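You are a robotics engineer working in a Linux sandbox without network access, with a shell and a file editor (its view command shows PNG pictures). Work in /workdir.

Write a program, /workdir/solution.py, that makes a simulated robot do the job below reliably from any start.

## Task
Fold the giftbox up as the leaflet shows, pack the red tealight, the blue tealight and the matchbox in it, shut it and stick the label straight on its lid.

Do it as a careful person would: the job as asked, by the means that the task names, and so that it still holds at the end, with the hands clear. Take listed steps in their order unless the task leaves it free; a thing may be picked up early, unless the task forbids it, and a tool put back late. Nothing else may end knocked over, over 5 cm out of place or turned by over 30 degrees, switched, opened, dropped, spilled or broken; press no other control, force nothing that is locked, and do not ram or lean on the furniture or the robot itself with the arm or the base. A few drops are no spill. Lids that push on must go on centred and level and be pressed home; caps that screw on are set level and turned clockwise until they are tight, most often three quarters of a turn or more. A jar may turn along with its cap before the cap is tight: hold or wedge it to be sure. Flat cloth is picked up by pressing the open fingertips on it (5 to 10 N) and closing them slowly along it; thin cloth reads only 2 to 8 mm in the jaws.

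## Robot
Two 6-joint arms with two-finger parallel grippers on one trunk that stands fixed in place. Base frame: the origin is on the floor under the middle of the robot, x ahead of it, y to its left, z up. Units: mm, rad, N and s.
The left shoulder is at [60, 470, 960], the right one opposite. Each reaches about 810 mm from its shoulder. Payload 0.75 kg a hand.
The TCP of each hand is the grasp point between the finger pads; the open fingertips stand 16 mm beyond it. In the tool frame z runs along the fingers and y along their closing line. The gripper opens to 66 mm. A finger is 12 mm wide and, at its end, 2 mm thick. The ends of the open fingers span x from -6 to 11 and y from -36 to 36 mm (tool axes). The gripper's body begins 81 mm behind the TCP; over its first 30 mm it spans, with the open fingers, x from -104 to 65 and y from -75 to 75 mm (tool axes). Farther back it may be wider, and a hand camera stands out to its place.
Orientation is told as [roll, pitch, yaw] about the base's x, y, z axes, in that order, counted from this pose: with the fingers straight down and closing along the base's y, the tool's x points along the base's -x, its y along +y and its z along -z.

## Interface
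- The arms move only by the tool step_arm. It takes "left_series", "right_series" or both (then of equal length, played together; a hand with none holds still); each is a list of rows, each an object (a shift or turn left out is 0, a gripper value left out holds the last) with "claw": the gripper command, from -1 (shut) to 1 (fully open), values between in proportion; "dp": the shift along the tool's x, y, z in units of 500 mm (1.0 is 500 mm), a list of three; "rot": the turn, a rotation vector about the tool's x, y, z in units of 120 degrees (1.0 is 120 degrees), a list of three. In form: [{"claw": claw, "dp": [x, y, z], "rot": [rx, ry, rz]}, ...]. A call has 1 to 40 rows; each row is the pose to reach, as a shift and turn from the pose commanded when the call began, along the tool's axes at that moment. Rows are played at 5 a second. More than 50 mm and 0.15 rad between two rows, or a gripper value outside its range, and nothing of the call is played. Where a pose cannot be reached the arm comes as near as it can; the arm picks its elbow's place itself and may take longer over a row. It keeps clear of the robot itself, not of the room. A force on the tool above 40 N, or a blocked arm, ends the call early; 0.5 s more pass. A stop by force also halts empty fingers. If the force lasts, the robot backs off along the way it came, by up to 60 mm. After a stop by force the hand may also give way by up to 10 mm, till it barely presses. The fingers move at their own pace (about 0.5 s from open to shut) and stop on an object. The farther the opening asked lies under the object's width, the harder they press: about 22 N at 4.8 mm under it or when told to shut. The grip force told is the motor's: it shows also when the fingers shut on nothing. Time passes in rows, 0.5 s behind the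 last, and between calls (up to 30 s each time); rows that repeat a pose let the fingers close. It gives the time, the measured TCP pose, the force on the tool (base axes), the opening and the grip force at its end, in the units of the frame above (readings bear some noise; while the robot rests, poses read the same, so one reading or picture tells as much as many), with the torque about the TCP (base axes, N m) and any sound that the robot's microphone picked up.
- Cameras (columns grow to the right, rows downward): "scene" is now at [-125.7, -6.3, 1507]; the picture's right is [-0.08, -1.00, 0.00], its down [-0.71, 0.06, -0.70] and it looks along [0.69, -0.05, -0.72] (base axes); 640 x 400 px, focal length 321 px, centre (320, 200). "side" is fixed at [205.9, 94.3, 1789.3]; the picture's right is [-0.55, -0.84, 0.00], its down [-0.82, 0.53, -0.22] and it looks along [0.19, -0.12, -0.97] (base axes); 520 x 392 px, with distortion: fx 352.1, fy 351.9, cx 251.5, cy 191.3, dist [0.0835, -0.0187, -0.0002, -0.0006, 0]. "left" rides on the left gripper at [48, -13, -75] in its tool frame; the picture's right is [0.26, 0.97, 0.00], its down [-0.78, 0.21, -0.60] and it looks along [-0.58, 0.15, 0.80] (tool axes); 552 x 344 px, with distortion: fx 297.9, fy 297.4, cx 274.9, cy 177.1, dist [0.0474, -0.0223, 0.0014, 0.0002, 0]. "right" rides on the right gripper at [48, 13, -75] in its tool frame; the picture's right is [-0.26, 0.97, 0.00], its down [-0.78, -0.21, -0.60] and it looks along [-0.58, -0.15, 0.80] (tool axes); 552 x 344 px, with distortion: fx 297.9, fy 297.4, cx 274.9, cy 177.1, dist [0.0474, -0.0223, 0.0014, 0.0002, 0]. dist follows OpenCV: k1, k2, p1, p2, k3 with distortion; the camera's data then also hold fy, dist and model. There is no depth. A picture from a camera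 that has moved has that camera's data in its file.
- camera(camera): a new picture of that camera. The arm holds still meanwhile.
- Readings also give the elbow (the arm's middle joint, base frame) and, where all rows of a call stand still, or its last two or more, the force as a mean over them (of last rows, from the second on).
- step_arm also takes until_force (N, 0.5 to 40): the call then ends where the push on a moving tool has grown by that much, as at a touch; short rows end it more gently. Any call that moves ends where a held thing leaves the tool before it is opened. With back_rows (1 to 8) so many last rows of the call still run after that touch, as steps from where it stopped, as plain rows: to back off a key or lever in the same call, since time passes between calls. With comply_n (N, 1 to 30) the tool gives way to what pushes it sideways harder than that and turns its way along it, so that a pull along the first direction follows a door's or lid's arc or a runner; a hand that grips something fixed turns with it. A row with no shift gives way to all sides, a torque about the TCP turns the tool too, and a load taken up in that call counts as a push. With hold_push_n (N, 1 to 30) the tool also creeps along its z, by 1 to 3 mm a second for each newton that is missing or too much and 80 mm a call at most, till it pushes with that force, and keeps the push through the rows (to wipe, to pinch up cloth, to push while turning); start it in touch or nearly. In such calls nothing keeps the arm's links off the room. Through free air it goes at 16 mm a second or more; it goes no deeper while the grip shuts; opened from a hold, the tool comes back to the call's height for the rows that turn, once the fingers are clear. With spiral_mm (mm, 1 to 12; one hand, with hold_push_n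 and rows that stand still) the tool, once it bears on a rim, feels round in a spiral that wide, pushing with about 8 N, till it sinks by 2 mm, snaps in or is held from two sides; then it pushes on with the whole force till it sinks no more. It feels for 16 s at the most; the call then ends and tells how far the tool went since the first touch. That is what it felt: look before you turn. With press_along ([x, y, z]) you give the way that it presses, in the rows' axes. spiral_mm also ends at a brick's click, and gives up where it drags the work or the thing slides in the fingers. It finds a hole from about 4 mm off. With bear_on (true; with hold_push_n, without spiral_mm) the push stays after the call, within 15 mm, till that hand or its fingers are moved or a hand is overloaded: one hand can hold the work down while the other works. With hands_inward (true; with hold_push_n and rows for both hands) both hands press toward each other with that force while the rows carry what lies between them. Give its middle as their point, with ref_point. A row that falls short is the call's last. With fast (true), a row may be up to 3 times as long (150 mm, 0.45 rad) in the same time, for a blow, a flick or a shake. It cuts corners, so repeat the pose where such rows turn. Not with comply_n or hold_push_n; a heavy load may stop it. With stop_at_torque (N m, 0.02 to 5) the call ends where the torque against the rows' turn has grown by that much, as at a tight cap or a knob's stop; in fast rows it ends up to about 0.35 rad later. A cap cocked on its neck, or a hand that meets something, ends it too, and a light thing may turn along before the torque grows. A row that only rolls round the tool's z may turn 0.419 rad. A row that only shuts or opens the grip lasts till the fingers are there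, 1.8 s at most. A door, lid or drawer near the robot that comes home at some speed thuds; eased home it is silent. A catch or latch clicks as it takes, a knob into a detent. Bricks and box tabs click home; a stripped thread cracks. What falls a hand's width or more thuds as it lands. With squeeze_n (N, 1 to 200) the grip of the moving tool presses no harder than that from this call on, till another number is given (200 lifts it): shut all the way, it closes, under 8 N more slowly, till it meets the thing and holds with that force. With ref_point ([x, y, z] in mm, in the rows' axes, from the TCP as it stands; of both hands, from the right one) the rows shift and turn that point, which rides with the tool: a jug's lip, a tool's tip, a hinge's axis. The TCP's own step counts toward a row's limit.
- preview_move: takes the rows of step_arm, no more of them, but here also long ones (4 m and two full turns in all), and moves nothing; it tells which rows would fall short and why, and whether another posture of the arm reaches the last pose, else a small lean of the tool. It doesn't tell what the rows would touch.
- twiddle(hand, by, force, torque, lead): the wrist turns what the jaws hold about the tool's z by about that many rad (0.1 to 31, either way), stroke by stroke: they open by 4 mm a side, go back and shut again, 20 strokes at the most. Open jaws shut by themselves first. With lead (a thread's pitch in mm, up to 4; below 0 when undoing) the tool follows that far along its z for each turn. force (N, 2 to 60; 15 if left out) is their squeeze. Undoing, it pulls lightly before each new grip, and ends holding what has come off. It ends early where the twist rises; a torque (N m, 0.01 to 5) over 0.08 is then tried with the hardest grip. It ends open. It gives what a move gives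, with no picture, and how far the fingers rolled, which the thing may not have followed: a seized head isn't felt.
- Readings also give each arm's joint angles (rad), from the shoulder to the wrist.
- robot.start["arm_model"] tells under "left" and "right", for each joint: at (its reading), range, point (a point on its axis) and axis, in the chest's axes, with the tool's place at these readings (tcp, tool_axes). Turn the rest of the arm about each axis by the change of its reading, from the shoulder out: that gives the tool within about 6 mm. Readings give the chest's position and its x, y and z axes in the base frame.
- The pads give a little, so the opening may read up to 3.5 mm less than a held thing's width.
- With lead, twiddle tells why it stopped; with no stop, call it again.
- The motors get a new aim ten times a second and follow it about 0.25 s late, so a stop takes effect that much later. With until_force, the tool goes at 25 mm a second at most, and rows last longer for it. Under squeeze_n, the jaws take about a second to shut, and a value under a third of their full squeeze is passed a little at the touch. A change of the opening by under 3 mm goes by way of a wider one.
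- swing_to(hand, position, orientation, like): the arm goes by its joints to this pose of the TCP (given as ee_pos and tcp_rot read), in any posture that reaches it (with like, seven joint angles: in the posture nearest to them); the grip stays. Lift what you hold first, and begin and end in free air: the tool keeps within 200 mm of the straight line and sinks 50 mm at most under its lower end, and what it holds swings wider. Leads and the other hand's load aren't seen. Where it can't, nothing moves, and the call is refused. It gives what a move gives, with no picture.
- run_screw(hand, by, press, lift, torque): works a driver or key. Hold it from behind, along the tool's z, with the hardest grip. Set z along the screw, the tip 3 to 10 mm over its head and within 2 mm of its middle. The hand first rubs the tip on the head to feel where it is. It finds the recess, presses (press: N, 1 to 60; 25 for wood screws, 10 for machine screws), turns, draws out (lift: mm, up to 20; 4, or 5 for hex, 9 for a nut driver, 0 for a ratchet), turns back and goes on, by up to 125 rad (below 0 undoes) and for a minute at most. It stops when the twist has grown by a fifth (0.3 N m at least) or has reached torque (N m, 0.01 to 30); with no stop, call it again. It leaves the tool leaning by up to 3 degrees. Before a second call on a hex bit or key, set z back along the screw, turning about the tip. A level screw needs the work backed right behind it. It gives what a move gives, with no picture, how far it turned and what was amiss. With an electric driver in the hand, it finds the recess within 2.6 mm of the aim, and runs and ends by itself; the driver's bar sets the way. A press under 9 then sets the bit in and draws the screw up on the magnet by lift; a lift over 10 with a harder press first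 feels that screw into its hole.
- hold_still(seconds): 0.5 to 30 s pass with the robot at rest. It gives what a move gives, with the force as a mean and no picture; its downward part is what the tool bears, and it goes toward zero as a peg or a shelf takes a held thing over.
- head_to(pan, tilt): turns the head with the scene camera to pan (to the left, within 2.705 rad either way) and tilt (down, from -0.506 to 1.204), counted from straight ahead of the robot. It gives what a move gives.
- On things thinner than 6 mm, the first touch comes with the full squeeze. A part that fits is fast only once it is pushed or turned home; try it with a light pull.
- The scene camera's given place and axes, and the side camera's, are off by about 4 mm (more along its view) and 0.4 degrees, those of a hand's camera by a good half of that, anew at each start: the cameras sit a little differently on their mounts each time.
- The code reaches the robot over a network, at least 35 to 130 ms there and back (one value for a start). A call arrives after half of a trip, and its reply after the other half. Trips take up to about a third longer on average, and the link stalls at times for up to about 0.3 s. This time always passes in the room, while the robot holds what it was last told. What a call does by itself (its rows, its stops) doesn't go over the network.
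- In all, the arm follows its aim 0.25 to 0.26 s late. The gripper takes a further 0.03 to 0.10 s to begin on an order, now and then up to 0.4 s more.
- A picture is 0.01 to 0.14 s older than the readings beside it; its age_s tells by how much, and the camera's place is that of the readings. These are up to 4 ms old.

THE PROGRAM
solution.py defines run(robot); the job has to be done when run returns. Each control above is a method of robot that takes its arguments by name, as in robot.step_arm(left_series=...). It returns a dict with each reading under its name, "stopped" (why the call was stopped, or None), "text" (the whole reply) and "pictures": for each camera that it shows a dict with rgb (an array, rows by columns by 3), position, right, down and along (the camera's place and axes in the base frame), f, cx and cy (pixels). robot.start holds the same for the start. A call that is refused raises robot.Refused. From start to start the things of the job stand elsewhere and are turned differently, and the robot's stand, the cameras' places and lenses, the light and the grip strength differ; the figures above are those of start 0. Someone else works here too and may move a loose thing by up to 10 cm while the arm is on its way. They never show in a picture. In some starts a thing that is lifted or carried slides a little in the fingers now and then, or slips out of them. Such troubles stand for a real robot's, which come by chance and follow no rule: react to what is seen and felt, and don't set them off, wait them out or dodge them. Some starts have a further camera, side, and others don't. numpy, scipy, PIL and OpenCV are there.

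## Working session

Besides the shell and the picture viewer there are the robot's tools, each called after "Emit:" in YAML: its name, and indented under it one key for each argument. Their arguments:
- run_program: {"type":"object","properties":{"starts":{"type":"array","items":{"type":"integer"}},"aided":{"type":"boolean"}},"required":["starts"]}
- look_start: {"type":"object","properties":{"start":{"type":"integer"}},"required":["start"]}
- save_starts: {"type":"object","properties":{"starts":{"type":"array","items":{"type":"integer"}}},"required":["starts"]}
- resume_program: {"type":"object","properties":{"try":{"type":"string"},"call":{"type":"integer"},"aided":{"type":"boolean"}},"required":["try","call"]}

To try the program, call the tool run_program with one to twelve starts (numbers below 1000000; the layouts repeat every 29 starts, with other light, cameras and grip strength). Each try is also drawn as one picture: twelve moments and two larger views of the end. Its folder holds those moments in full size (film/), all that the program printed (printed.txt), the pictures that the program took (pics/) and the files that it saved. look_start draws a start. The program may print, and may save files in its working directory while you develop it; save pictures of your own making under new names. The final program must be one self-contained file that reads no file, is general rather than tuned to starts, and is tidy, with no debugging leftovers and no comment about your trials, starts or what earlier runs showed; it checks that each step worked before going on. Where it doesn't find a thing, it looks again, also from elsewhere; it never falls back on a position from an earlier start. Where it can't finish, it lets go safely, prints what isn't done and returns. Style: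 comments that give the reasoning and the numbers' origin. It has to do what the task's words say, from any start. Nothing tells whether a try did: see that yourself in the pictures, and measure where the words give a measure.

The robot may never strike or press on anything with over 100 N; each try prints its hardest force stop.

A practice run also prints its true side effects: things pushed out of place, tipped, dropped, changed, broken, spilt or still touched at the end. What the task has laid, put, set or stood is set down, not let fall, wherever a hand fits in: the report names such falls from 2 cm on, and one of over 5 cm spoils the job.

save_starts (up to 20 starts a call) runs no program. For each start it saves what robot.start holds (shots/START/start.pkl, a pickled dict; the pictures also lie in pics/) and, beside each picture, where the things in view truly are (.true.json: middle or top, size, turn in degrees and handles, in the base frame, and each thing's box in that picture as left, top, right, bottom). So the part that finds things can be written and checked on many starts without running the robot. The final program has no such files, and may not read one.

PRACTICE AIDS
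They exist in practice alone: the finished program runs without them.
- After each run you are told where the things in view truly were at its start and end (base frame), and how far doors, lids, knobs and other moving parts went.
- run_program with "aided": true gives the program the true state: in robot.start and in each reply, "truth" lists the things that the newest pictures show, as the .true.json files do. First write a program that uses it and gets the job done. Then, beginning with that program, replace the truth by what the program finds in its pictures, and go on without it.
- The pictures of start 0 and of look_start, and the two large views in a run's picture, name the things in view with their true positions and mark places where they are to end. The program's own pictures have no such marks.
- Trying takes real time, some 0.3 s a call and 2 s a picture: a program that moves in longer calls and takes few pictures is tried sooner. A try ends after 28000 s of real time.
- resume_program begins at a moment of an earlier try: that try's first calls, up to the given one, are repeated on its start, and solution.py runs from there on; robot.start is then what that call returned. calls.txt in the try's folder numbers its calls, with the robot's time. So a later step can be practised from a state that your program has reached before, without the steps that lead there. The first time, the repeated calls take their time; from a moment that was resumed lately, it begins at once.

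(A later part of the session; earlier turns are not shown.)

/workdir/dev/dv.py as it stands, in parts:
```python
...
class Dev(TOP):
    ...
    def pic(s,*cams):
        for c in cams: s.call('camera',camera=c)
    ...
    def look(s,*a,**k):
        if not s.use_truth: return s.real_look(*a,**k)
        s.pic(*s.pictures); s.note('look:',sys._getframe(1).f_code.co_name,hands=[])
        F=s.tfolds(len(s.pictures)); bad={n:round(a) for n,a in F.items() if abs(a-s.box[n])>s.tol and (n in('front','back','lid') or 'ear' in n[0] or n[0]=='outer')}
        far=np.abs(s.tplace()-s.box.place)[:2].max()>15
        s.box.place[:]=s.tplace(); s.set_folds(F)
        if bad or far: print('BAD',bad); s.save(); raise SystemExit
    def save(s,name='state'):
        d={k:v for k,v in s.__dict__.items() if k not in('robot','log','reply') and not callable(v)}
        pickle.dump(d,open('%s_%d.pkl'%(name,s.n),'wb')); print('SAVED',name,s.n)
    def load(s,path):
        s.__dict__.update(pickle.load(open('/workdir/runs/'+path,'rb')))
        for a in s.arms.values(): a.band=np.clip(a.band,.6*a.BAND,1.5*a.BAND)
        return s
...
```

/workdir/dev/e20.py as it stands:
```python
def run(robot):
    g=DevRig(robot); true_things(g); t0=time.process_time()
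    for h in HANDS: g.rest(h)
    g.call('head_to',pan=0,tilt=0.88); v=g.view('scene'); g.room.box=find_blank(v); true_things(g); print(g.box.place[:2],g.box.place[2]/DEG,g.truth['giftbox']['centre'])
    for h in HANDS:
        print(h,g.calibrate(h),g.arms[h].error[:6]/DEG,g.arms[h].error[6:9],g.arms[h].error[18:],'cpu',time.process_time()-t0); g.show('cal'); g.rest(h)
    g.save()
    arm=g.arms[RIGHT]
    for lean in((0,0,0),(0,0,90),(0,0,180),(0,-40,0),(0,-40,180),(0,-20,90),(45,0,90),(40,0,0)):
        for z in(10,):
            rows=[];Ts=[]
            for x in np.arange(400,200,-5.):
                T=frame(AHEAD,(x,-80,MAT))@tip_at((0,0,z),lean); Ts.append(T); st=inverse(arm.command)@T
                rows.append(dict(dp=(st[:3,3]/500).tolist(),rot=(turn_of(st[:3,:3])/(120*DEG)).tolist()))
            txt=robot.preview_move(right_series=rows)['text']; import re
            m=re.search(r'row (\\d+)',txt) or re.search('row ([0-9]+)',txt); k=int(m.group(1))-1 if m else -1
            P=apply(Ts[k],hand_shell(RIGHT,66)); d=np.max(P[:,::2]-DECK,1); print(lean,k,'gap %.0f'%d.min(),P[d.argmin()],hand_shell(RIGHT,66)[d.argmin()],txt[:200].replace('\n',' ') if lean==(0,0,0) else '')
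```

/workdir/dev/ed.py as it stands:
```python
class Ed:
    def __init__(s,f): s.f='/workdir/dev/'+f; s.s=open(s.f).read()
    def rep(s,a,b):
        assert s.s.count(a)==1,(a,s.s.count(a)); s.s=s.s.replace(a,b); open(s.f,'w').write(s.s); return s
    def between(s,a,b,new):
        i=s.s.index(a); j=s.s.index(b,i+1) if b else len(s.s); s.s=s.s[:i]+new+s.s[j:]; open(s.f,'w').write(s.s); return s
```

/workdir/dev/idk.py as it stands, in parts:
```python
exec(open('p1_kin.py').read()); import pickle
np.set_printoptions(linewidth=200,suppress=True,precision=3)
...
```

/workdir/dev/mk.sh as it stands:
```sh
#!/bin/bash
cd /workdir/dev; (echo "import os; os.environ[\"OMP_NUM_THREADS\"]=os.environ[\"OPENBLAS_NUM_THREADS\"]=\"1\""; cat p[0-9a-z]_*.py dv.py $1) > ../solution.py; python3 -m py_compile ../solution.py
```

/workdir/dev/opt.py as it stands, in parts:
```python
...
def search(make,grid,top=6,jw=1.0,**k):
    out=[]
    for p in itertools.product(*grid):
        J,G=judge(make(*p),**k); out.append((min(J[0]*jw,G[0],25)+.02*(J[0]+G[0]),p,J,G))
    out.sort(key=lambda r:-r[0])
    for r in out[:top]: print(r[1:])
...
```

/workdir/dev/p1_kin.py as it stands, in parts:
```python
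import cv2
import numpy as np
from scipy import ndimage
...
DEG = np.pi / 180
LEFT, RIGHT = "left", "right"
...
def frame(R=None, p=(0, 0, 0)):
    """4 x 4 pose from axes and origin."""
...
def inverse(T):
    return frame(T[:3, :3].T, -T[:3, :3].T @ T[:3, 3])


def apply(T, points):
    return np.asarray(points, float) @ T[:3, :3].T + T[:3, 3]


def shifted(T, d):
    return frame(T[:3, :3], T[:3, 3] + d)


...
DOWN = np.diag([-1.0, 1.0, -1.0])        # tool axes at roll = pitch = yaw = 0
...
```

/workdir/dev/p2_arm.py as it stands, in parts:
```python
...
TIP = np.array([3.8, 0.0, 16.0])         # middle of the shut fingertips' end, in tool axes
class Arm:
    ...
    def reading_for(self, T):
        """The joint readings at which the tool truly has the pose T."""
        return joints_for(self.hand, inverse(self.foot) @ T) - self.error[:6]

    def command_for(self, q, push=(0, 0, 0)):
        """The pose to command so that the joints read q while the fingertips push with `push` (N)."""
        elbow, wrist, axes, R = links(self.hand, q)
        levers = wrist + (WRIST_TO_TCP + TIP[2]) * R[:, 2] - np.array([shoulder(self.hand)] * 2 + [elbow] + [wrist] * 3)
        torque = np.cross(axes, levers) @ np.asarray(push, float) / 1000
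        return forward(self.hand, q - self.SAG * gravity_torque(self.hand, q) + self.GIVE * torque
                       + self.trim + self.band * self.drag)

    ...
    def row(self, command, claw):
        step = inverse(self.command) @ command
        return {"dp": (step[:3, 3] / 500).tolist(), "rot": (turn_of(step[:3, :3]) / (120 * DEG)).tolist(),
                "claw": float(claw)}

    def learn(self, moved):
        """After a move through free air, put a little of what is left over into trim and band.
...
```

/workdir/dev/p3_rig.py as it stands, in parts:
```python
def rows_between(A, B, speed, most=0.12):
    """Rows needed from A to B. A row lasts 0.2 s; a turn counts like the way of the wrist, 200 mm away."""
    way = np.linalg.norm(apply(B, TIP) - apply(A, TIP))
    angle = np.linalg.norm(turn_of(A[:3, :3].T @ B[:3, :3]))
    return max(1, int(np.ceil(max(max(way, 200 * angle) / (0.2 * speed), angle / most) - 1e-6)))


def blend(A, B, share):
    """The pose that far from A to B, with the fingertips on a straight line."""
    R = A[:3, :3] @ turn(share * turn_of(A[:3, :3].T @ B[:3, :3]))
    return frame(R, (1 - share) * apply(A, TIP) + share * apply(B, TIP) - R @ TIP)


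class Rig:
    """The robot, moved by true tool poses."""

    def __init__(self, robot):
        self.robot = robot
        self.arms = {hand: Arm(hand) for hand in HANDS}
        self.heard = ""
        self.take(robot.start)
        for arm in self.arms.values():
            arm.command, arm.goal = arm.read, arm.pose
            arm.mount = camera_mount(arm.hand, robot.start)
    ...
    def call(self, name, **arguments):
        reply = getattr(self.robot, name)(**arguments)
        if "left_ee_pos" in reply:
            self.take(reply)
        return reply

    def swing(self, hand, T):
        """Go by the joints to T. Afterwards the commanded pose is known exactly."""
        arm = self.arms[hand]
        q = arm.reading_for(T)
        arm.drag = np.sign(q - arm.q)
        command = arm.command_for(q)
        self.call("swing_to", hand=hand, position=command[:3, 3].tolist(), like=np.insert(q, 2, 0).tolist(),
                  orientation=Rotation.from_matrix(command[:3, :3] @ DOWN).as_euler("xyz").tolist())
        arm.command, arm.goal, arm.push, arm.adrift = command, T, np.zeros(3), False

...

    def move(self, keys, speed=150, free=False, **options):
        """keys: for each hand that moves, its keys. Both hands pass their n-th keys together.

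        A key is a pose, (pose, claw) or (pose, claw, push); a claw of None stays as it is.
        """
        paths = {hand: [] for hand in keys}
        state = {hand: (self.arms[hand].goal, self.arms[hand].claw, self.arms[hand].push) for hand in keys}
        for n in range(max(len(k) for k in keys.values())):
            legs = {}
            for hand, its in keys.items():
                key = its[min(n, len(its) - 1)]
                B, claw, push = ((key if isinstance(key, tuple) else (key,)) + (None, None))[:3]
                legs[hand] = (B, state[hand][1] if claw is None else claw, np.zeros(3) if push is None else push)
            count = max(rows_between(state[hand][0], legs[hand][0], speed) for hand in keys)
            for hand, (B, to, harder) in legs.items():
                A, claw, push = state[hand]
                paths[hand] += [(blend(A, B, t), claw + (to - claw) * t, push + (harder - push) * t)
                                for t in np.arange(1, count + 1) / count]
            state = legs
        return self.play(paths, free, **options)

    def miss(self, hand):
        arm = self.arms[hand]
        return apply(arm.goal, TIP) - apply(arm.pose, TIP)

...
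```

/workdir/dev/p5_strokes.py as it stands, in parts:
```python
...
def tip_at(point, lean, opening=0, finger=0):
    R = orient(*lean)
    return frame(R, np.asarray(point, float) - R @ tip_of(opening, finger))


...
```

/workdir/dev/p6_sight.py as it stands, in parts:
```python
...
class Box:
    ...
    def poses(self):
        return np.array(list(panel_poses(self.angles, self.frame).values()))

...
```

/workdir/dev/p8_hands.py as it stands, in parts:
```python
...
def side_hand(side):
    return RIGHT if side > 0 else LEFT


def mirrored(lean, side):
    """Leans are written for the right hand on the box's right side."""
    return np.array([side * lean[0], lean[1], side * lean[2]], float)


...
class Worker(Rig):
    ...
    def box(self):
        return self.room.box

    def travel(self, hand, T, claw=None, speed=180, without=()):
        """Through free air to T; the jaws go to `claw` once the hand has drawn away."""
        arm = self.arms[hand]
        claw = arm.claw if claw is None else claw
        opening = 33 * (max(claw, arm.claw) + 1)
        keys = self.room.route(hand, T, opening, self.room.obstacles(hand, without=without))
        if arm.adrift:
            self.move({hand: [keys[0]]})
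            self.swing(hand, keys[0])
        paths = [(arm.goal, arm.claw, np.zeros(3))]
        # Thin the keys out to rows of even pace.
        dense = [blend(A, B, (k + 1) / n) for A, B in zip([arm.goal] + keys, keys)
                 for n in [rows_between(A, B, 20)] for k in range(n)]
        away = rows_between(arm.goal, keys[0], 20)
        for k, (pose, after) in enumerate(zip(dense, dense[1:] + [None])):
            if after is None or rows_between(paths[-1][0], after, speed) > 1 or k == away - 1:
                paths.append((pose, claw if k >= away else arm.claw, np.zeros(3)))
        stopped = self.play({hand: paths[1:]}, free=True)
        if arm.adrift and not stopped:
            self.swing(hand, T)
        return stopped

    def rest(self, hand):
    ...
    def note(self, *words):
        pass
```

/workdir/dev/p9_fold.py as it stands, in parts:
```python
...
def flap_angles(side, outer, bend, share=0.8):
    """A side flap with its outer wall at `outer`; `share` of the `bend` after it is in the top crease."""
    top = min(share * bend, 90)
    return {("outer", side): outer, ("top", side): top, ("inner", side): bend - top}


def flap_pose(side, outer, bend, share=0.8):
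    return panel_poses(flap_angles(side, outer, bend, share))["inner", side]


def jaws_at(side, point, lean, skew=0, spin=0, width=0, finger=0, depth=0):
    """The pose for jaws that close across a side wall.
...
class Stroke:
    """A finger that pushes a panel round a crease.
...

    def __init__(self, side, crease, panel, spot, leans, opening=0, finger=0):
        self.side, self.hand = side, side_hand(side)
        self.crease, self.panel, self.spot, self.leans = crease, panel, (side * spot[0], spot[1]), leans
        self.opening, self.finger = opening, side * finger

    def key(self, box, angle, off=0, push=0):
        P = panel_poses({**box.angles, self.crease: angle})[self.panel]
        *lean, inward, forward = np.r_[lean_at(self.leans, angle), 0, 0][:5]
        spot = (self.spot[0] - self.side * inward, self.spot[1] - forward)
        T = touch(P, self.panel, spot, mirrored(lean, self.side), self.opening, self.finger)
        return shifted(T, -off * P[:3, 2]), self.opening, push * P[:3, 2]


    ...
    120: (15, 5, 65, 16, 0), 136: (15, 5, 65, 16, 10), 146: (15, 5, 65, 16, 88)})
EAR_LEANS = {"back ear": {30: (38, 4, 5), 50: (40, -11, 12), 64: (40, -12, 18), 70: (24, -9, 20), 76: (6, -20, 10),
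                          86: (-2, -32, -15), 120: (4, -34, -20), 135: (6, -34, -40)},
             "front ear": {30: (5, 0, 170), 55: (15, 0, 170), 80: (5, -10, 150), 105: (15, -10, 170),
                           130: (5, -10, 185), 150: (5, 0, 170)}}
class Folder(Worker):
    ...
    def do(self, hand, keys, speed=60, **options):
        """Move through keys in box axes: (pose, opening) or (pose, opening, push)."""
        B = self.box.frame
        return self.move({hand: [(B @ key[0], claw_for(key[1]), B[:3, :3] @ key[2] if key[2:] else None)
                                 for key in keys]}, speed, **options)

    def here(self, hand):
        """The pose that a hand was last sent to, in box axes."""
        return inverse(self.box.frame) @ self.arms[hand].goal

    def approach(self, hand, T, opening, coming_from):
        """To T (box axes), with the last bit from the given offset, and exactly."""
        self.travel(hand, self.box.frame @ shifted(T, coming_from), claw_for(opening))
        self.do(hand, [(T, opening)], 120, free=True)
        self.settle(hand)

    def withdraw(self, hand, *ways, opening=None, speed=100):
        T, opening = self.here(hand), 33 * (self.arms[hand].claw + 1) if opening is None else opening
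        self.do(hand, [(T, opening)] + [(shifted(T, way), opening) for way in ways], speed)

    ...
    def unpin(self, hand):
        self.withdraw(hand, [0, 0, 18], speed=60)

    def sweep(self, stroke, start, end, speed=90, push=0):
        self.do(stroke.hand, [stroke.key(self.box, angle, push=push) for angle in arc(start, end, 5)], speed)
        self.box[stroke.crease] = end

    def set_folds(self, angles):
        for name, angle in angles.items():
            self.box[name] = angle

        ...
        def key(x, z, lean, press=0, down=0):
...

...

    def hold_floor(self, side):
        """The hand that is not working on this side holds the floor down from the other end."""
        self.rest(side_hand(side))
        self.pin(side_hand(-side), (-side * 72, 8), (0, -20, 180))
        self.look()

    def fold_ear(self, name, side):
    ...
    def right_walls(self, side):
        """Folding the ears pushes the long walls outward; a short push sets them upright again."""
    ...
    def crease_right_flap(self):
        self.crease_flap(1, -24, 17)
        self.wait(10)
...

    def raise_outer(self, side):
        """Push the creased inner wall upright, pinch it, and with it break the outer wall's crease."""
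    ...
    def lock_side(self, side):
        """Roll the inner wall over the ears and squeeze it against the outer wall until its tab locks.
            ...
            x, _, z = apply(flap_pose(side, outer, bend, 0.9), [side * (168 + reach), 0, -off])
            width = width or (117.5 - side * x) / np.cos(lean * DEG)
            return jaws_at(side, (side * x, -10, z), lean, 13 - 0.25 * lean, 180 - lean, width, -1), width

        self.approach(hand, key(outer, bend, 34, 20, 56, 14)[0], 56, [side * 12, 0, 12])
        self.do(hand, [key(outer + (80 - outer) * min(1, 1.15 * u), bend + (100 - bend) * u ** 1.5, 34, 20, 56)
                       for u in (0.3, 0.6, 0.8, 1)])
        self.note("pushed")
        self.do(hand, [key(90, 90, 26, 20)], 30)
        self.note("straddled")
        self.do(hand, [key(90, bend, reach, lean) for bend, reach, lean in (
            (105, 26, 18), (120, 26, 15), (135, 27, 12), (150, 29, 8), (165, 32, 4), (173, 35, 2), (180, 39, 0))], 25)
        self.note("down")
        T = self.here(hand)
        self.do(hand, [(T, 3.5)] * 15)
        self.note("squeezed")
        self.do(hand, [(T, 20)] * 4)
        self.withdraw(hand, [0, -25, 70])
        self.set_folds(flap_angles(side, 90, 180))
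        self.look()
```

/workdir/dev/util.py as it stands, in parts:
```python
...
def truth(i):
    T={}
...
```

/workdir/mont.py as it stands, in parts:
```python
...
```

```bash
cd /workdir/dev; python3 - <<'E'
from ed import Ed
e=Ed('p9_fold.py')
e.between('EAR_LEANS =','             "front ear"','''LEAN_BACK = Stroke(-1, "back", "tuck", (70, 205), {0: (15, 5, 30)}, face=1)
EAR_LEANS = {"back ear": {15: (38, 14, 0), 35: (40, 2, 0), 52: (42, -9, 0), 70: (36, -10, 0), 90: (15, -12, -5),
                          110: (5, -22, -20), 145: (7, -31, -29)},
''')
e.rep('leans, opening=0, finger=0):','leans, opening=0, finger=0, face=-1):')
e.rep('self.opening, self.finger = opening, side * finger','self.opening, self.finger, self.face = opening, side * finger, face')
e.rep('''self.opening, self.finger)
        return shifted(T, -off * P[:3, 2]), self.opening, push * P[:3, 2]''','''self.opening, self.finger, self.face)
        return shifted(T, self.face * off * P[:3, 2]), self.opening, -self.face * push * P[:3, 2]''')
e.rep('''    def hold_floor(self, side):''','''    def lean_back(self):
        """A creased wall stays where it is put within some 14 degrees. Leant back, it leaves room for the hands."""
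        stroke = LEAN_BACK
        self.approach(stroke.hand, stroke.key(self.box, 100)[0], 0, [0, -5, 35])
        self.sweep(stroke, 100, 71, 80)
        self.sweep(stroke, 71, 88, 80)
        self.withdraw(stroke.hand, [0, -10, 35])
        self.box["back"] = 79

    def hold_floor(self, side):''')
E
cat > f3.py <<'E'
def run(robot):
    g=Dev(robot).load('079_start13/state_142.pkl'); g.pictures=('scene','left','right'); g.box['back ear',-1]=-13
    for side in(-1,1):
        g.hold_floor(side)
        if side<0: g.lean_back(); g.look()
        g.fold_ear('back ear',side); g.fold_ear('front ear',side); g.save()
        if side<0: g.unpin(RIGHT)
    g.crease_right_flap(); g.raise_outer(1); g.save()
    g.right_walls(1)
    g.lock_side(1); g.save()
    g.unpin(LEFT); g.hold_floor(-1)
    g.raise_outer(-1); g.save(); g.right_walls(-1); g.lock_side(-1); g.save()
E
./mk.sh f3.py
```

```text
(no output)
```

Emit:
resume_program:
  try: "079_start13"
  call: 142
  aided: true

```text
start 13: the program ran to its end; ended at 565 s after 122 calls; force stops 0; side effects: giftbox is still touched; picture: runs/083_start13/film.png
truly, at the start (base frame, mm): giftbox middle [386.0, -19.0, 749.0], turned -90.0 degrees; red tealight middle [321.0, 325.0, 759.0], turned -3.0 degrees; giftbox inside top [390.0, -19.0, 750.0], turned -90.0 degrees; blue tealight middle [585.0, 296.0, 759.0], turned 100.0 degrees; matchbox middle [468.0, 309.0, 756.0], turned -104.0 degrees; label middle [441.0, -324.0, 823.0], turned -90.0 degrees; giftbox front wall middle [317.0, -19.0, 749.0], turned to 0.0 degrees (shut 90.0, open 0.0); giftbox right front ear middle [319.0, -152.0, 749.0], turned to -0.0 degrees (shut 90.0, open 0.0); giftbox right outer wall middle [387.0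, -159.0, 749.0], turned to 0.0 degrees (shut 90.0, open 0.0); giftbox left inner wall middle [386.0, 171.0, 749.0], turned to -0.0 degrees (shut 90.0, open 0.0); giftbox right wall top middle [387.0, -185.0, 749.0], turned to -0.0 degrees (shut 90.0, open 0.0); giftbox left wall top middle [386.0, 146.0, 749.0], turned to -0.0 degrees (shut 90.0, open 0.0); giftbox right inner wall middle [387.0, -210.0, 749.0], turned to -0.0 degrees (shut 90.0, open 0.0); giftbox left outer wall middle [386.0, 120.0, 749.0], turned to 0.0 degrees (shut 90.0, open 0.0); giftbox back wall middle [456.0, -19.0, 749.0], turned to -0.0 degrees (shut 90.0, open 0.0); giftbox right back ear middle [454.0, -152.0, 749.0], turned to 0.0 degrees (shut 90.0, open 0.0)
truly, at the end (base frame, mm): giftbox middle [394.0, 41.0, 749.0], turned -93.0 degrees; red tealight middle [322.0, 325.0, 759.0], turned -3.0 degrees; giftbox inside top [398.0, 41.0, 750.0], turned -93.0 degrees; blue tealight middle [586.0, 296.0, 759.0], turned 100.0 degrees; matchbox middle [469.0, 309.0, 756.0], turned -104.0 degrees; label middle [442.0, -324.0, 823.0], turned -90.0 degrees; giftbox left front ear middle [373.0, 153.0, 771.0], turned to 96.0 degrees (shut 90.0, open 0.0); giftbox left back ear middle [426.0, 152.0, 770.0], turned to 90.6 degrees (shut 90.0, open 0.0); giftbox right inner wall middle [387.0, -83.0, 803.0], turned to 36.7 degrees (shut 90.0, open 0.0); giftbox left outer wall middle [401.0, 180.0, 749.0], turned to 0.9 degrees (shut 90.0, open 0.0); giftbox right front ear middle [361.0, -71.0, 771.0], turned to 89.2 degrees (shut 90.0, open 0.0); giftbox right wall top middle [386.0, -103.0, 788.0], turned to 57.9 degrees (shut 90.0, open 0.0); giftbox right lid wing middle [430.0, -86.0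, 842.0], turned to 1.1 degrees (shut 90.0, open 0.0); giftbox front wall middle [348.0, 43.0, 772.0], turned to 90.4 degrees (shut 90.0, open 0.0); giftbox right outer wall middle [387.0, -89.0, 768.0], turned to 51.8 degrees (shut 90.0, open 0.0); giftbox back wall middle [439.0, 38.0, 773.0], turned to 91.1 degrees (shut 90.0, open 0.0)
truly, parts that move: giftbox front wall turns from 90 (shut) to 0 (open) degrees: 0 at the start, 0 to 92.3 on the way, 90.4 at the end; giftbox right front ear turns from 90 (shut) to 0 (open) degrees: -0 at the start, -16.7 to 152.6 on the way, 89.2 at the end; giftbox right outer wall turns from 90 (shut) to 0 (open) degrees: 0 at the start, 0 to 90.5 on the way, 51.8 at the end; giftbox left inner wall turns from 90 (shut) to 0 (open) degrees: -0 at the start, -0 to 7.3 on the way, 7.1 at the end; giftbox right wall top turns from 90 (shut) to 0 (open) degrees: -0 at the start, -0.5 to 100.9 on the way, 57.9 at the end; giftbox left wall top turns from 90 (shut) to 0 (open) degrees: -0 at the start, -0 to 31.8 on the way, 31.5 at the end; giftbox right inner wall turns from 90 (shut) to 0 (open) degrees: -0 at the start, -0 to 68.7 on the way, 36.7 at the end; giftbox left outer wall turns from 90 (shut) to 0 (open) degrees: 0 at the start, 0 to 3.4 on the way, 0.9 at the end
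152 look: hold_floor t300 r e[0.4 0.2 1.5] F[ 2 -3 22] o0.1  | b 91, f 86
161 look: run t310 l e[-1.4 -1.3  1.3] F[ 0  1 -2] o0.2  | b 73, lid -0
167 ear held t336 l e[ 1.3  0.6 -0.9] F[-3 -2  2] o0.2  | Lbear 153, b 78
172 look: fold_ear t341 l e[ 0.9 -0.3 -0.3] F[ 3  3 -2] o0.2  | Lbear 91
176 ear held t369 l e[-0.3  1.9  0.4] F[-3 -2  1] o0.2  | Lfear 161, Lout 0, box off [ 3.4  8.9 -4. ] t0, f 76
181 look: fold_ear t374 l e[ 0.6 -1.6  1.4] F[ 3  4 -1] o0.2  | Lfear 96, box off [ 3.4  8.9 -4. ] t0, f 74
SAVED state 181
189 look: hold_floor t388 l e[ 0.4 -0.2 -0.4] F[ 0  0 20] o0.2  | 
196 ear held t415 r e[-2.   0.2  0.2] F[ 4 -2  2] o0.0  | Rbear 154
201 look: fold_ear t421 r e[ 0.6  0.7 -2. ] F[-4  4 -2] o0.0  | Rbear 92
206 ear held t449 r e[1.4 2.8 0.3] F[ 4 -2  1] o0.0  | Rfear 151, f 83
211 look: fold_ear t455 r e[ 1.8  0.1 -1.7] F[-3  2 -2] o0.0  | Rfear 90, f 78
SAVED state 211
216 under t468 r e[3.8 4.2 0.1] F[ 5 -4  4] o65.8  | Rin 2, Rout 2, Rtop 2
217 lifted t470 r e[1.2 0.6 0.2] F[ 2  0 -3] o38.8  | Rin 8, Rout 18, Rtop 9
218 creased t475 r e[1.4 2.2 1.7] F[ 6 -2  4] o19.9  | Rin 19, Rout 2, Rtop 57
223 look: crease_right_flap t487 r e[1.2 2.2 0.4] F[-4  3 -3] o19.9  | Rin 7, Rout 4, Rtop 32
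226 upright t497 r e[2.4 0.7 0.5] F[ 6 -3  2] o23.8  | Rin 15, Rout 11, Rtop 56
229 pinched t501 r e[ 0.1 -0.5 -0.3] F[-1  1  0] o0.8  | Rin 18, Rout 8, Rtop 63
231 raised t510 r e[ 0.1 -0.6 -3.4] F[ 6 -3 -3] o0.8  | Rin 6, Rout 74, Rtop 26
235 look: raise_outer t514 r e[1.4 0.3 0. ] F[ 0  1 -3] o23.6  | Rout 41, Rtop 31
SAVED state 235
253 look: right_walls t541 r e[-0.4 -0.1  0.9] F[-4  5 -2] o0.0  | b 92, f 90
256 pushed t551 r e[-0.8  1.1  1.5] F[ 5 -2  2] o56.2  | Rin 16, Rout 90, Rtop 75
257 straddled t552 r e[ 3.  -1.  -1.4] F[ 8 -4  2] o35.0  | Rtop 82
258 down t558 r e[-4.3  0.7 11.2] F[ 8 -6 13] o15.0  | Rin 60, Rtop 101
259 squeezed t561 r e[-4.4  1.1 11.2] F[ 7 -6 14] o14.5  | Rin 69, Rtop 94
264 look: lock_side t564 r e[-0.1  0.4  0.4] F[-6  4 -2] o20.2  | Rbear 89, Rin 37, Rout 52, Rtop 58
BAD {('outer', 1): 52}
SAVED state 264
```

```bash
cd /workdir; for r in 075 076 078 079; do echo == $r; grep -E "pushed|straddled|down |squeezed|lock_side|right_walls|STOP" runs/${r}_start13/printed.txt | cut -c1-170; done; ls runs/083_start13/pics | tail -7; python3 mont.py pics/a.png 3 0.8 $(ls runs/083_start13/pics/*.png | tail -3) runs/083_start13/film/{09,10,11}*
```

```text
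== 075
251 pushed t516 r e[0.1 2.2 1.4] F[ 3 -3  2] o55.9  | Rbear 89, Rfear 89, Rin 17, Rout 89, Rtop 76
252 straddled t517 r e[ 2.6 -0.1 -1.4] F[ 7 -6  1] o35.2  | Rbear 96, Rfear 94, Rout 91, Rtop 79
253 down t523 r e[-0.9  2.9  6.4] F[ 9 -6  9] o8.1  | Rbear 92, Rin 104, Rtop 72
254 squeezed t527 r e[0.2 3.1 6.5] F[ 3 -2 12] o5.5  | Rbear 90, Rfear 90, Rin 109
== 076
== 078
== 079
   STOP 170 stopped in row 21 (left hand): the force on the tool passed its limit at 40 N (the readings are from after the
227 look: right_walls t464 r e[1.  1.2 0.7] F[-2  6 -3] o0.0  | Rwing 16, b 91, f 90
263 pushed t535 r e[1.  1.1 2.4] F[ 4 -4  3] o56.1  | Rbear 88, Rfear 89, Rin 16, Rout 86, Rtop 77
264 straddled t536 r e[ 2.7 -1.6 -0.9] F[ 6 -6  0] o34.5  | Rbear 93, Rout 90, Rtop 79
   STOP 265 stopped in row 27 (right hand): the held thing left the tool; the commanded pose is now the measured one
265 down t542 r e[0. 0. 0.] F[-5  4 -2] o7.9  | Rbear 89, Rin 96, Rtop 84, f 89
266 squeezed t546 r e[ 0.9 -0.5 -0. ] F[-3  2  0] o6.0  | 
271 look: lock_side t550 r e[2.2 1.  1.8] F[-5  4 -2] o19.6  | 
302 pushed t601 l e[0.9 0.9 0.6] F[-2 -2  2] o56.0  | Lbear 88, Lfear 88, Lin 17, Lout 85, Ltop 78
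303 straddled t602 l e[-2.9 -1.5 -1.8] F[-6 -5  4] o35.0  | Lbear 92, Lfear 91, Lin 16, Lout 91
   STOP 304 stopped in row 27 (left hand): the held thing left the tool; the commanded pose is now the measured one
304 down t609 l e[0. 0. 0.] F[1 0 1] o8.0  | Lbear 89, Lin 105, Ltop 73
305 squeezed t612 l e[-0.9 -0.2 -0.1] F[1 1 0] o5.5  | Lin 108
310 look: lock_side t615 l e[-1.4 -0.9 -2.4] F[ 2  1 -1] o19.6  | Lfear 80, Lin 61, Lout 51, Ltop 46, Lwing 70, box off [-2.1 -0.9  1. ] t0
293_right.png
302_scene.json
302_scene.png
303_left.json
303_left.png
304_right.json
304_right.png
```

View /workdir/pics/a.png

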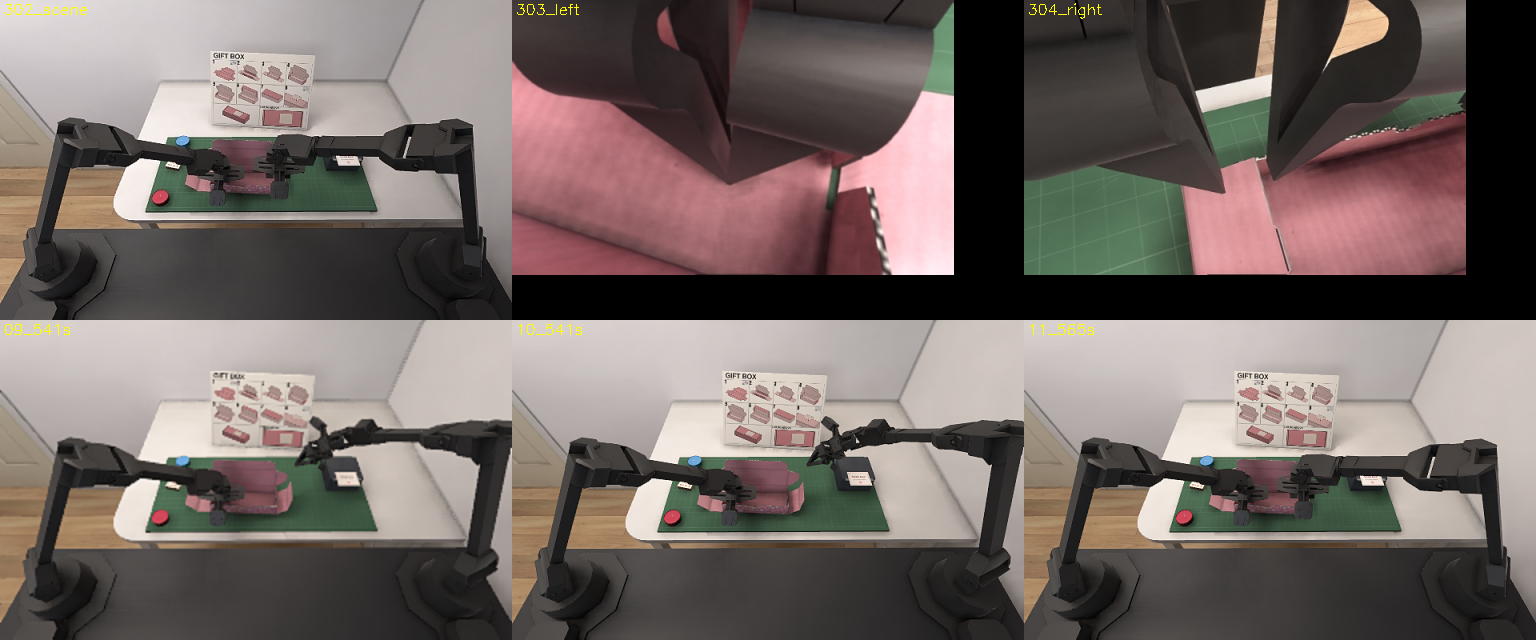

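```bash
cd /workdir/dev; cat > f4.py <<'E'
def run(robot):
    g=Dev(robot).load('083_start13/state_235.pkl'); g.pictures=('scene','left','right')
    g.right_walls(1); g.save()
    self=g; side=1
    def st(*w):
        c='R' if side>0 else 'L'; a=g.arms[hand]
        print(g.n,*w,'e',g.box.frame[:3,:3].T@-g.miss(hand),'F',np.round(g.box.frame[:3,:3].T@a.force),'o',a.opening,[round(g.truth[k]['now'],1) for k in(c+'out',c+'wall top',c+'in',c+'bear',c+'fear','b','f')])
    hand = side_hand(side)
    outer, bend = self.box["outer", side], self.box["top", side] + self.box["inner", side]
    def key(outer, bend, reach, lean, width=None, off=0):
        x, _, z = apply(flap_pose(side, outer, bend, 0.9), [side * (168 + reach), 0, -off])
        width = width or (117.5 - side * x) / np.cos(lean * DEG)
        return jaws_at(side, (side * x, -10, z), lean, 13 - 0.25 * lean, 180 - lean, width, -1), width
    self.approach(hand, key(outer, bend, 34, 20, 56, 14)[0], 56, [side * 12, 0, 12])
    self.do(hand, [key(outer + (80 - outer) * min(1, 1.15 * u), bend + (100 - bend) * u ** 1.5, 34, 20, 56) for u in (0.3, 0.6, 0.8, 1)])
    self.do(hand, [key(90, 90, 28, 20)], 30); st('straddled')
    for ks in (((105, 28, 18), (120, 28, 15), (135, 29, 12)),((150, 30, 8),),((158,29,6),),((166, 27, 4),),((173, 26, 2),),((180, 26, 0),)):
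        self.do(hand, [key(90, *k) for k in ks], 25); st(ks[-1])
    T = self.here(hand)
    self.do(hand, [(T, 3.5)] * 12); st('squeezed')
    self.do(hand, [(T, 3.5,[0,0,-15])] * 4); st('pressed')
    self.do(hand, [(T, 3.5,[0,0,-25])] * 4); st('pressed')
    self.do(hand, [(T, 3.5)]*2+[(T, 20)] * 4); st('open')
    self.withdraw(hand, [0, -25, 70]); g.pic('right'); st('up'); g.save()
E
./mk.sh f4.py
```

```text
(no output)
```

Emit:
resume_program:
  try: "083_start13"
  call: 235
  aided: true

```text
start 13: the program ran to its end; ended at 576 s after 37 calls; force stops 0; side effects: giftbox is still touched; picture: runs/084_start13/film.png
truly, at the start (base frame, mm): giftbox middle [386.0, -19.0, 749.0], turned -90.0 degrees; red tealight middle [321.0, 325.0, 759.0], turned -3.0 degrees; giftbox inside top [390.0, -19.0, 750.0], turned -90.0 degrees; blue tealight middle [585.0, 296.0, 759.0], turned 100.0 degrees; matchbox middle [468.0, 309.0, 756.0], turned -104.0 degrees; label middle [441.0, -324.0, 823.0], turned -90.0 degrees; giftbox front wall middle [317.0, -19.0, 749.0], turned to 0.0 degrees (shut 90.0, open 0.0); giftbox right front ear middle [319.0, -152.0, 749.0], turned to -0.0 degrees (shut 90.0, open 0.0); giftbox right outer wall middle [387.0, -159.0, 749.0], turned to 0.0 degrees (shut 90.0, open 0.0); giftbox left inner wall middle [386.0, 171.0, 749.0], turned to -0.0 degrees (shut 90.0, open 0.0); giftbox right wall top middle [387.0, -185.0, 749.0], turned to -0.0 degrees (shut 90.0, open 0.0); giftbox left wall top middle [386.0, 146.0, 749.0], turned to -0.0 degrees (shut 90.0, open 0.0); giftbox right inner wall middle [387.0, -210.0, 749.0], turned to -0.0 degrees (shut 90.0, open 0.0); giftbox left outer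 wall middle [386.0, 120.0, 749.0], turned to 0.0 degrees (shut 90.0, open 0.0); giftbox back wall middle [456.0, -19.0, 749.0], turned to -0.0 degrees (shut 90.0, open 0.0); giftbox right back ear middle [454.0, -152.0, 749.0], turned to 0.0 degrees (shut 90.0, open 0.0)
truly, at the end (base frame, mm): giftbox middle [395.0, 43.0, 749.0], turned -93.0 degrees; red tealight middle [322.0, 325.0, 759.0], turned -3.0 degrees; giftbox inside top [399.0, 42.0, 750.0], turned -93.0 degrees; blue tealight middle [586.0, 296.0, 759.0], turned 100.0 degrees; matchbox middle [469.0, 309.0, 756.0], turned -104.0 degrees; label middle [442.0, -324.0, 823.0], turned -90.0 degrees; giftbox left front ear middle [373.0, 155.0, 771.0], turned to 95.9 degrees (shut 90.0, open 0.0); giftbox left back ear middle [428.0, 154.0, 771.0], turned to 90.4 degrees (shut 90.0, open 0.0); giftbox right wall top middle [388.0, -71.0, 796.0], turned to 81.2 degrees (shut 90.0, open 0.0); giftbox left outer wall middle [402.0, 182.0, 750.0], turned to 1.3 degrees (shut 90.0, open 0.0); giftbox front wall middle [348.0, 45.0, 772.0], turned to 87.8 degrees (shut 90.0, open 0.0); giftbox right front ear middle [361.0, -69.0, 771.0], turned to 89.3 degrees (shut 90.0, open 0.0); giftbox back wall middle [441.0, 40.0, 773.0], turned to 87.7 degrees (shut 90.0, open 0.0); giftbox right lid wing middle [437.0, -84.0, 842.0], turned to 1.1 degrees (shut 90.0, open 0.0); giftbox right inner wall middle [389.0, -68.0, 774.0], turned to 97.9 degrees (shut 90.0, open 0.0); giftbox right outer wall middle [388.0, -73.0, 773.0], turned to 89.4 degrees (shut 90.0, open 0.0)
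truly, parts that move: giftbox front wall turns from 90 (shut) to 0 (open) degrees: 0 at the start, 0 to 92.3 on the way, 87.8 at the end; giftbox right front ear turns from 90 (shut) to 0 (open) degrees: -0 at the start, -16.7 to 152.6 on the way, 89.3 at the end; giftbox right outer wall turns from 90 (shut) to 0 (open) degrees: 0 at the start, 0 to 90.5 on the way, 89.4 at the end; giftbox left inner wall turns from 90 (shut) to 0 (open) degrees: -0 at the start, -0 to 7.3 on the way, 7.1 at the end; giftbox right wall top turns from 90 (shut) to 0 (open) degrees: -0 at the start, -0.5 to 103 on the way, 81.2 at the end; giftbox left wall top turns from 90 (shut) to 0 (open) degrees: -0 at the start, -0 to 31.8 on the way, 31.5 at the end; giftbox right inner wall turns from 90 (shut) to 0 (open) degrees: -0 at the start, -0 to 110.3 on the way, 97.9 at the end; giftbox left outer wall turns from 90 (shut) to 0 (open) degrees: 0 at the start, 0 to 3.4 on the way, 1.3 at the end
254 look: right_walls t542 r e[ 0.1  0.1 -0.1] F[-3  6 -3] o0.0  | b 92, f 90
SAVED state 254
260 straddled e [ 2.8 -0.3 -1.3] F [10. -6.  4.] o 37.1 [90.5, 80.1, 15.5, 91.6, 91.2, 91.6, 90.5]
261 (135, 29, 12) e [0.7 0.9 1.4] F [ 4. -4.  2.] o 31.4 [90.5, 101.8, 29.7, 91.9, 91.8, 91.6, 90.5]
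262 (150, 30, 8) e [0.5 0.4 1.4] F [ 6. -4.  4.] o 22.3 [90.5, 103.0, 46.3, 91.4, 90.7, 91.6, 90.4]
263 (158, 29, 6) e [ 0.5 -0.2  0.4] F [ 7. -5.  2.] o 17.5 [90.5, 102.9, 56.3, 91.1, 90.7, 91.6, 90.4]
   STOP 264 stopped in row 3 (right hand): the held thing left the tool; the commanded pose is now the measured one
264 (166, 27, 4) e [0. 0. 0.] F [ 1. -1. -0.] o 14.6 [89.1, 97.8, 65.0, 89.4, 89.3, 91.6, 90.4]
265 (173, 26, 2) e [-1.  -0.8  0.1] F [ 4. -2.  2.] o 13.0 [89.0, 93.9, 70.5, 89.4, 89.3, 91.6, 90.4]
   STOP 266 stopped in row 3 (right hand): the held thing left the tool; the commanded pose is now the measured one
266 (180, 26, 0) e [0. 0. 0.] F [-4.  3.  0.] o 8.2 [89.5, 73.6, 104.1, 89.4, 89.4, 87.8, 87.9]
267 squeezed e [-0.5 -0.6  0.4] F [-0. -0. -0.] o 5.3 [89.8, 69.9, 110.3, 89.4, 89.4, 87.7, 87.8]
268 pressed e [-0.1 -0.7 -0.1] F [-2.  1. 11.] o 5.3 [89.8, 70.6, 109.6, 89.4, 89.4, 87.7, 87.8]
269 pressed e [ 0.1 -0.9 -1.1] F [-2.  2. 16.] o 5.7 [89.5, 80.3, 100.2, 89.4, 89.4, 87.7, 87.8]
270 open e [ 0.6 -1.2 -1.1] F [-2.  1. -2.] o 19.6 [89.4, 80.9, 98.1, 89.3, 89.3, 87.7, 87.8]
272 up e [ 1.8  1.7 -1.3] F [-5.  4. -2.] o 19.6 [89.4, 81.2, 97.9, 89.3, 89.3, 87.7, 87.8]
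SAVED state 272
```

```bash
cd /workdir/dev; python3 - <<'E'
from ed import Ed
e=Ed('p1_kin.py')
e.rep('import cv2\n','import re\n\nimport cv2\n')
e=Ed('p3_rig.py')
e.rep('''class Rig:
    """The robot, moved by true tool poses."""
''','''class Mishap(Exception):
    """A move did not go as planned. The step can be tried again once the hands have drawn back."""


class Rig:
    """The robot, moved by true tool poses."""
''')
e.between('    def swing(self, hand, T):','    def move(self','''    def swing(self, hand, T, push=np.zeros(3)):
        """Go by the joints to T. Afterwards the commanded pose is known exactly."""
        arm = self.arms[hand]
        q = arm.reading_for(T)
        arm.drag = np.clip((q - arm.q) / arm.REVERSAL, -1, 1)
        command = arm.command_for(q, push)
        reply = self.call("swing_to", hand=hand, position=command[:3, 3].tolist(), like=np.insert(q, 2, 0).tolist(),
                          orientation=Rotation.from_matrix(command[:3, :3] @ DOWN).as_euler("xyz").tolist())
        if reply["stopped"]:
            self.give_up(reply["stopped"])
        arm.command, arm.goal, arm.push, arm.adrift = command, T, push, False

    def give_up(self, why):
        """After a stop, each arm's command lies somewhere in the friction band round the place reached."""
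        for arm in self.arms.values():
            arm.drag, arm.push = np.zeros(6), np.zeros(3)
            arm.command, arm.goal, arm.adrift = arm.command_for(arm.q), arm.pose, True
        raise Mishap(why)

    def play(self, paths, free=False, boost=0, carrying=False):
        """Play paths of (pose, claw, push) for one hand or both."""
        arms, length = [self.arms[hand] for hand in paths], max(len(path) for path in paths.values())
        paths = [path + [path[-1]] * (length - len(path)) for path in paths.values()]
        before, rows, heading = [arm.q for arm in arms], [[(arm.command, arm.claw) for arm in arms]], [0]
        for n, commands in enumerate(zip(*[arm.commands(path, boost) for arm, path in zip(arms, paths)])):
            last = rows[-1]
            parts = max(rows_between(A, B, 230, 0.14) for (A, _), B in zip(last, commands))
            rows += [[(blend(A, B, (k + 1) / parts), path[n][1]) for (A, _), B, path in zip(last, commands, paths)]
                     for k in range(parts)]
            heading += [n] * parts
        for chunk in np.array_split(np.arange(1, len(rows)), (len(rows) + 38) // 40):
            reply = self.call("step_arm", **{arm.hand + "_series": [arm.row(*rows[k][n]) for k in chunk]
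                                             for n, arm in enumerate(arms)})
            stopped = reply["stopped"] or ("out of reach" if "out of reach" in reply["text"] else "")
            number = re.search(r"row (\\d+)", stopped)
            reached = chunk[min(int(number.group(1)), len(chunk)) - 1 if number else -1]
            for arm, path, (command, claw) in zip(arms, paths, rows[reached]):
                arm.command, arm.claw = command, claw
                arm.goal, _, arm.push = path[heading[reached]]
            if "left the tool" in stopped and not carrying:
                # Card that gives way between the jaws counts as dropped, and both arms slacken.
                for arm in self.arms.values():
                    self.swing(arm.hand, arm.goal, arm.push)
                if reached + 1 < len(rows):
                    self.play({arm.hand: path[heading[reached + 1]:] for arm, path in zip(arms, paths)})
                return
            if stopped:
                self.give_up(stopped)
        if free:
            for arm, q in zip(arms, before):
                arm.learn(arm.q - q)

''')
e=Ed('p8_hands.py')
e.rep('''        stopped = self.play({hand: paths[1:]}, free=True)
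        if arm.adrift and not stopped:
            self.swing(hand, T)
        return stopped
''','''        self.play({hand: paths[1:]}, free=True, carrying=carrying)
        if arm.adrift:
            self.swing(hand, T)
''')
e.rep('speed=180, without=()):','speed=180, without=(), carrying=False):')
e=Ed('p9_fold.py')
e.between('        self.do(hand, [key(90, 90, 26, 20)], 30)','        self.set_folds(flap_angles(side, 90, 180))','''        self.do(hand, [key(90, 90, 28, 20)], 30)
        self.note("straddled")
        # Near the end the finger pushes level, so that the tab can ride over the floor to its slot.
        self.do(hand, [key(90, bend, reach, lean) for bend, reach, lean in (
            (105, 28, 18), (120, 28, 15), (135, 29, 12), (150, 30, 8), (158, 29, 6), (166, 27, 4), (173, 26, 2),
            (180, 26, 0))], 25)
        self.note("down")
        T = self.here(hand)
        self.do(hand, [(T, 3.5)] * 12)
        self.note("squeezed")
        self.do(hand, [(T, 3.5, [0, 0, -force]) for force in (10, 20, 30, 30, 30, 30, 10, 0)])
        self.note("seated")
        self.do(hand, [(T, 20)] * 4)
        self.withdraw(hand, [0, -8, 45], [0, -30, 85])
''')
E
cat > f3.py <<'E'
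def run(robot):
    g=Dev(robot).load('084_start13/state_254.pkl'); g.pictures=('scene','left','right')
    g.lock_side(1); g.save()
    g.unpin(LEFT); g.hold_floor(-1)
    g.raise_outer(-1); g.save(); g.right_walls(-1); g.save(); g.lock_side(-1); g.save()
E
./mk.sh f3.py
```

```text
(no output)
```

Emit:
resume_program:
  try: "084_start13"
  call: 254
  aided: true

```text
start 13: the program ran to its end; ended at 673 s after 75 calls; force stops 0; side effects: giftbox is still touched; picture: runs/085_start13/film.png
truly, at the start (base frame, mm): giftbox middle [386.0, -19.0, 749.0], turned -90.0 degrees; red tealight middle [321.0, 325.0, 759.0], turned -3.0 degrees; giftbox inside top [390.0, -19.0, 750.0], turned -90.0 degrees; blue tealight middle [585.0, 296.0, 759.0], turned 100.0 degrees; matchbox middle [468.0, 309.0, 756.0], turned -104.0 degrees; label middle [441.0, -324.0, 823.0], turned -90.0 degrees; giftbox front wall middle [317.0, -19.0, 749.0], turned to 0.0 degrees (shut 90.0, open 0.0); giftbox right front ear middle [319.0, -152.0, 749.0], turned to -0.0 degrees (shut 90.0, open 0.0); giftbox right outer wall middle [387.0, -159.0, 749.0], turned to 0.0 degrees (shut 90.0, open 0.0); giftbox left inner wall middle [386.0, 171.0, 749.0], turned to -0.0 degrees (shut 90.0, open 0.0); giftbox right wall top middle [387.0, -185.0, 749.0], turned to -0.0 degrees (shut 90.0, open 0.0); giftbox left wall top middle [386.0, 146.0, 749.0], turned to -0.0 degrees (shut 90.0, open 0.0); giftbox right inner wall middle [387.0, -210.0, 749.0], turned to -0.0 degrees (shut 90.0, open 0.0); giftbox left outer wall middle [386.0, 120.0, 749.0], turned to 0.0 degrees (shut 90.0, open 0.0); giftbox back wall middle [456.0, -19.0, 749.0], turned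 to -0.0 degrees (shut 90.0, open 0.0); giftbox right back ear middle [454.0, -152.0, 749.0], turned to 0.0 degrees (shut 90.0, open 0.0)
truly, at the end (base frame, mm): giftbox middle [394.0, 44.0, 749.0], turned -92.0 degrees; red tealight middle [322.0, 326.0, 759.0], turned -3.0 degrees; giftbox inside top [398.0, 44.0, 750.0], turned -92.0 degrees; blue tealight middle [586.0, 297.0, 759.0], turned 100.0 degrees; matchbox middle [469.0, 310.0, 756.0], turned -104.0 degrees; label middle [442.0, -323.0, 823.0], turned -90.0 degrees; giftbox right inner wall middle [390.0, -67.0, 773.0], turned to 90.8 degrees (shut 90.0, open 0.0); giftbox right outer wall middle [390.0, -72.0, 773.0], turned to 89.4 degrees (shut 90.0, open 0.0); giftbox right wall top middle [390.0, -70.0, 796.0], turned to 88.3 degrees (shut 90.0, open 0.0); green project board middle [453.0, -18.0, 744.0], turned -90.0 degrees; giftbox front wall middle [349.0, 46.0, 772.0], turned to 91.6 degrees (shut 90.0, open 0.0); giftbox back wall middle [440.0, 42.0, 773.0], turned to 90.9 degrees (shut 90.0, open 0.0); giftbox left wall top middle [399.0, 157.0, 796.0], turned to 84.2 degrees (shut 90.0, open 0.0); giftbox left lid wing middle [442.0, 166.0, 842.0], turned to 1.4 degrees (shut 90.0, open 0.0); giftbox right lid wing middle [432.0, -82.0, 842.0], turned to 1.0 degrees (shut 90.0, open 0.0); giftbox left inner wall middle [399.0, 155.0, 774.0], turned to 94.9 degrees (shut 90.0, open 0.0)
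truly, parts that move: giftbox front wall turns from 90 (shut) to 0 (open) degrees: 0 at the start, 0 to 92.3 on the way, 91.6 at the end; giftbox right front ear turns from 90 (shut) to 0 (open) degrees: -0 at the start, -0 to 89.9 on the way, 89.9 at the end; giftbox right outer wall turns from 90 (shut) to 0 (open) degrees: 0 at the start, 0 to 90.5 on the way, 89.4 at the end; giftbox left inner wall turns from 90 (shut) to 0 (open) degrees: -0 at the start, -0 to 107.6 on the way, 94.9 at the end; giftbox right wall top turns from 90 (shut) to 0 (open) degrees: -0 at the start, -0 to 88.3 on the way, 88.3 at the end; giftbox left wall top turns from 90 (shut) to 0 (open) degrees: -0 at the start, -0 to 84.6 on the way, 84.2 at the end; giftbox right inner wall turns from 90 (shut) to 0 (open) degrees: -0 at the start, -0 to 96.9 on the way, 90.8 at the end; giftbox left outer wall turns from 90 (shut) to 0 (open) degrees: 0 at the start, 0 to 90.6 on the way, 89.4 at the end
260 pushed t556 r e[0.1 1.8 2. ] F[ 4 -2  2] o56.3  | Rin 16, Rout 90
261 straddled t556 r e[ 3.3  0.1 -1. ] F[ 8 -4  4] o36.8  | 
   STOP 262 stopped in row 28 (right hand): the held thing left the tool; the commanded pose is now the measured one
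264 down t564 r e[0.3 0.6 0.9] F[ 6 -2  1] o7.3  | Rin 96
265 squeezed t568 r e[ 0.2 -0.2  1. ] F[ 5 -2  1] o5.9  | 
   TEXT 266 heard: click
266 seated t570 r e[-0.2 -0.1  0.6] F[ 6 -3  4] o5.8  | Rin 92
271 look: lock_side t573 r e[ 0.3  2.8 -0.7] F[-5  3 -1] o19.9  | Rtop 88
SAVED state 271
282 look: hold_floor t588 r e[-1.1  0.   1.3] F[ 5 -4 20] o0.0  | 
286 upright t598 l e[-1.5 -0.2 -2.2] F[-4 -4  2] o24.0  | Lin 15, Lout 7, Ltop 61
288 pinched t601 l e[-0.2  0.3 -0.7] F[0 3 0] o0.9  | Lin 18, Ltop 64
290 raised t610 l e[-0.7 -0.  -1.8] F[-3 -2 -3] o0.9  | Lin 7, Lout 73, Ltop 26
294 look: raise_outer t614 l e[1.  1.4 0.3] F[ 0  0 -2] o24.0  | Ltop 32
SAVED state 294
314 look: right_walls t644 l e[ 1.2  0.3 -1.9] F[ 1  6 -2] o0.1  | Lout 40
SAVED state 314
320 pushed t657 l e[0.3 1.3 0.4] F[-2 -3  3] o56.6  | Lin 17, Lout 90, Ltop 73
321 straddled t658 l e[-3.7 -0.1 -2.3] F[-7 -5  3] o36.9  | Ltop 78
322 down t665 l e[0.4 1.4 0.4] F[-4 -4  2] o8.6  | Lfear 91, Lin 101, Ltop 73
323 squeezed t668 l e[-1.   1.2  0.3] F[0 2 2] o5.8  | Lin 108
324 seated t670 l e[-1.4  1.2 -0.5] F[-1  1  0] o5.9  | Lin 96, Ltop 85
329 look: lock_side t673 l e[-1.1  0.7 -1.2] F[ 3  3 -1] o19.7  | 
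SAVED state 329
```

```bash
cd /workdir/dev; cat > f4.py <<'E'
def run(robot):
    g=Dev(robot).load('085_start13/state_329.pkl'); side=-1; hand=LEFT
    def st(*w):
        c='R' if side>0 else 'L'; a=g.arms[hand]
        print(g.n,*w,'tip',apply(inverse(g.box.frame)@a.pose,TIP),'F',np.round(g.box.frame[:3,:3].T@a.force),'o',a.opening,[round(g.truth[k]['now'],1) for k in(c+'out',c+'wall top',c+'in',c+'bear',c+'fear','b','f')])
    P=tip_at((side*111,-8,51),mirrored((0,-15,90),side))
    g.approach(hand,shifted(P,[0,0,6]),0,[0,0,10])
    for f in(0,10,20,28,35,42):
        g.do(hand,[(P,0,[0,0,-f])]*3,20); st('press',f)
    g.withdraw(hand,[0,0,30]); g.pic('left'); st('up'); g.save()
E
./mk.sh f4.py
```

```text
(no output)
```

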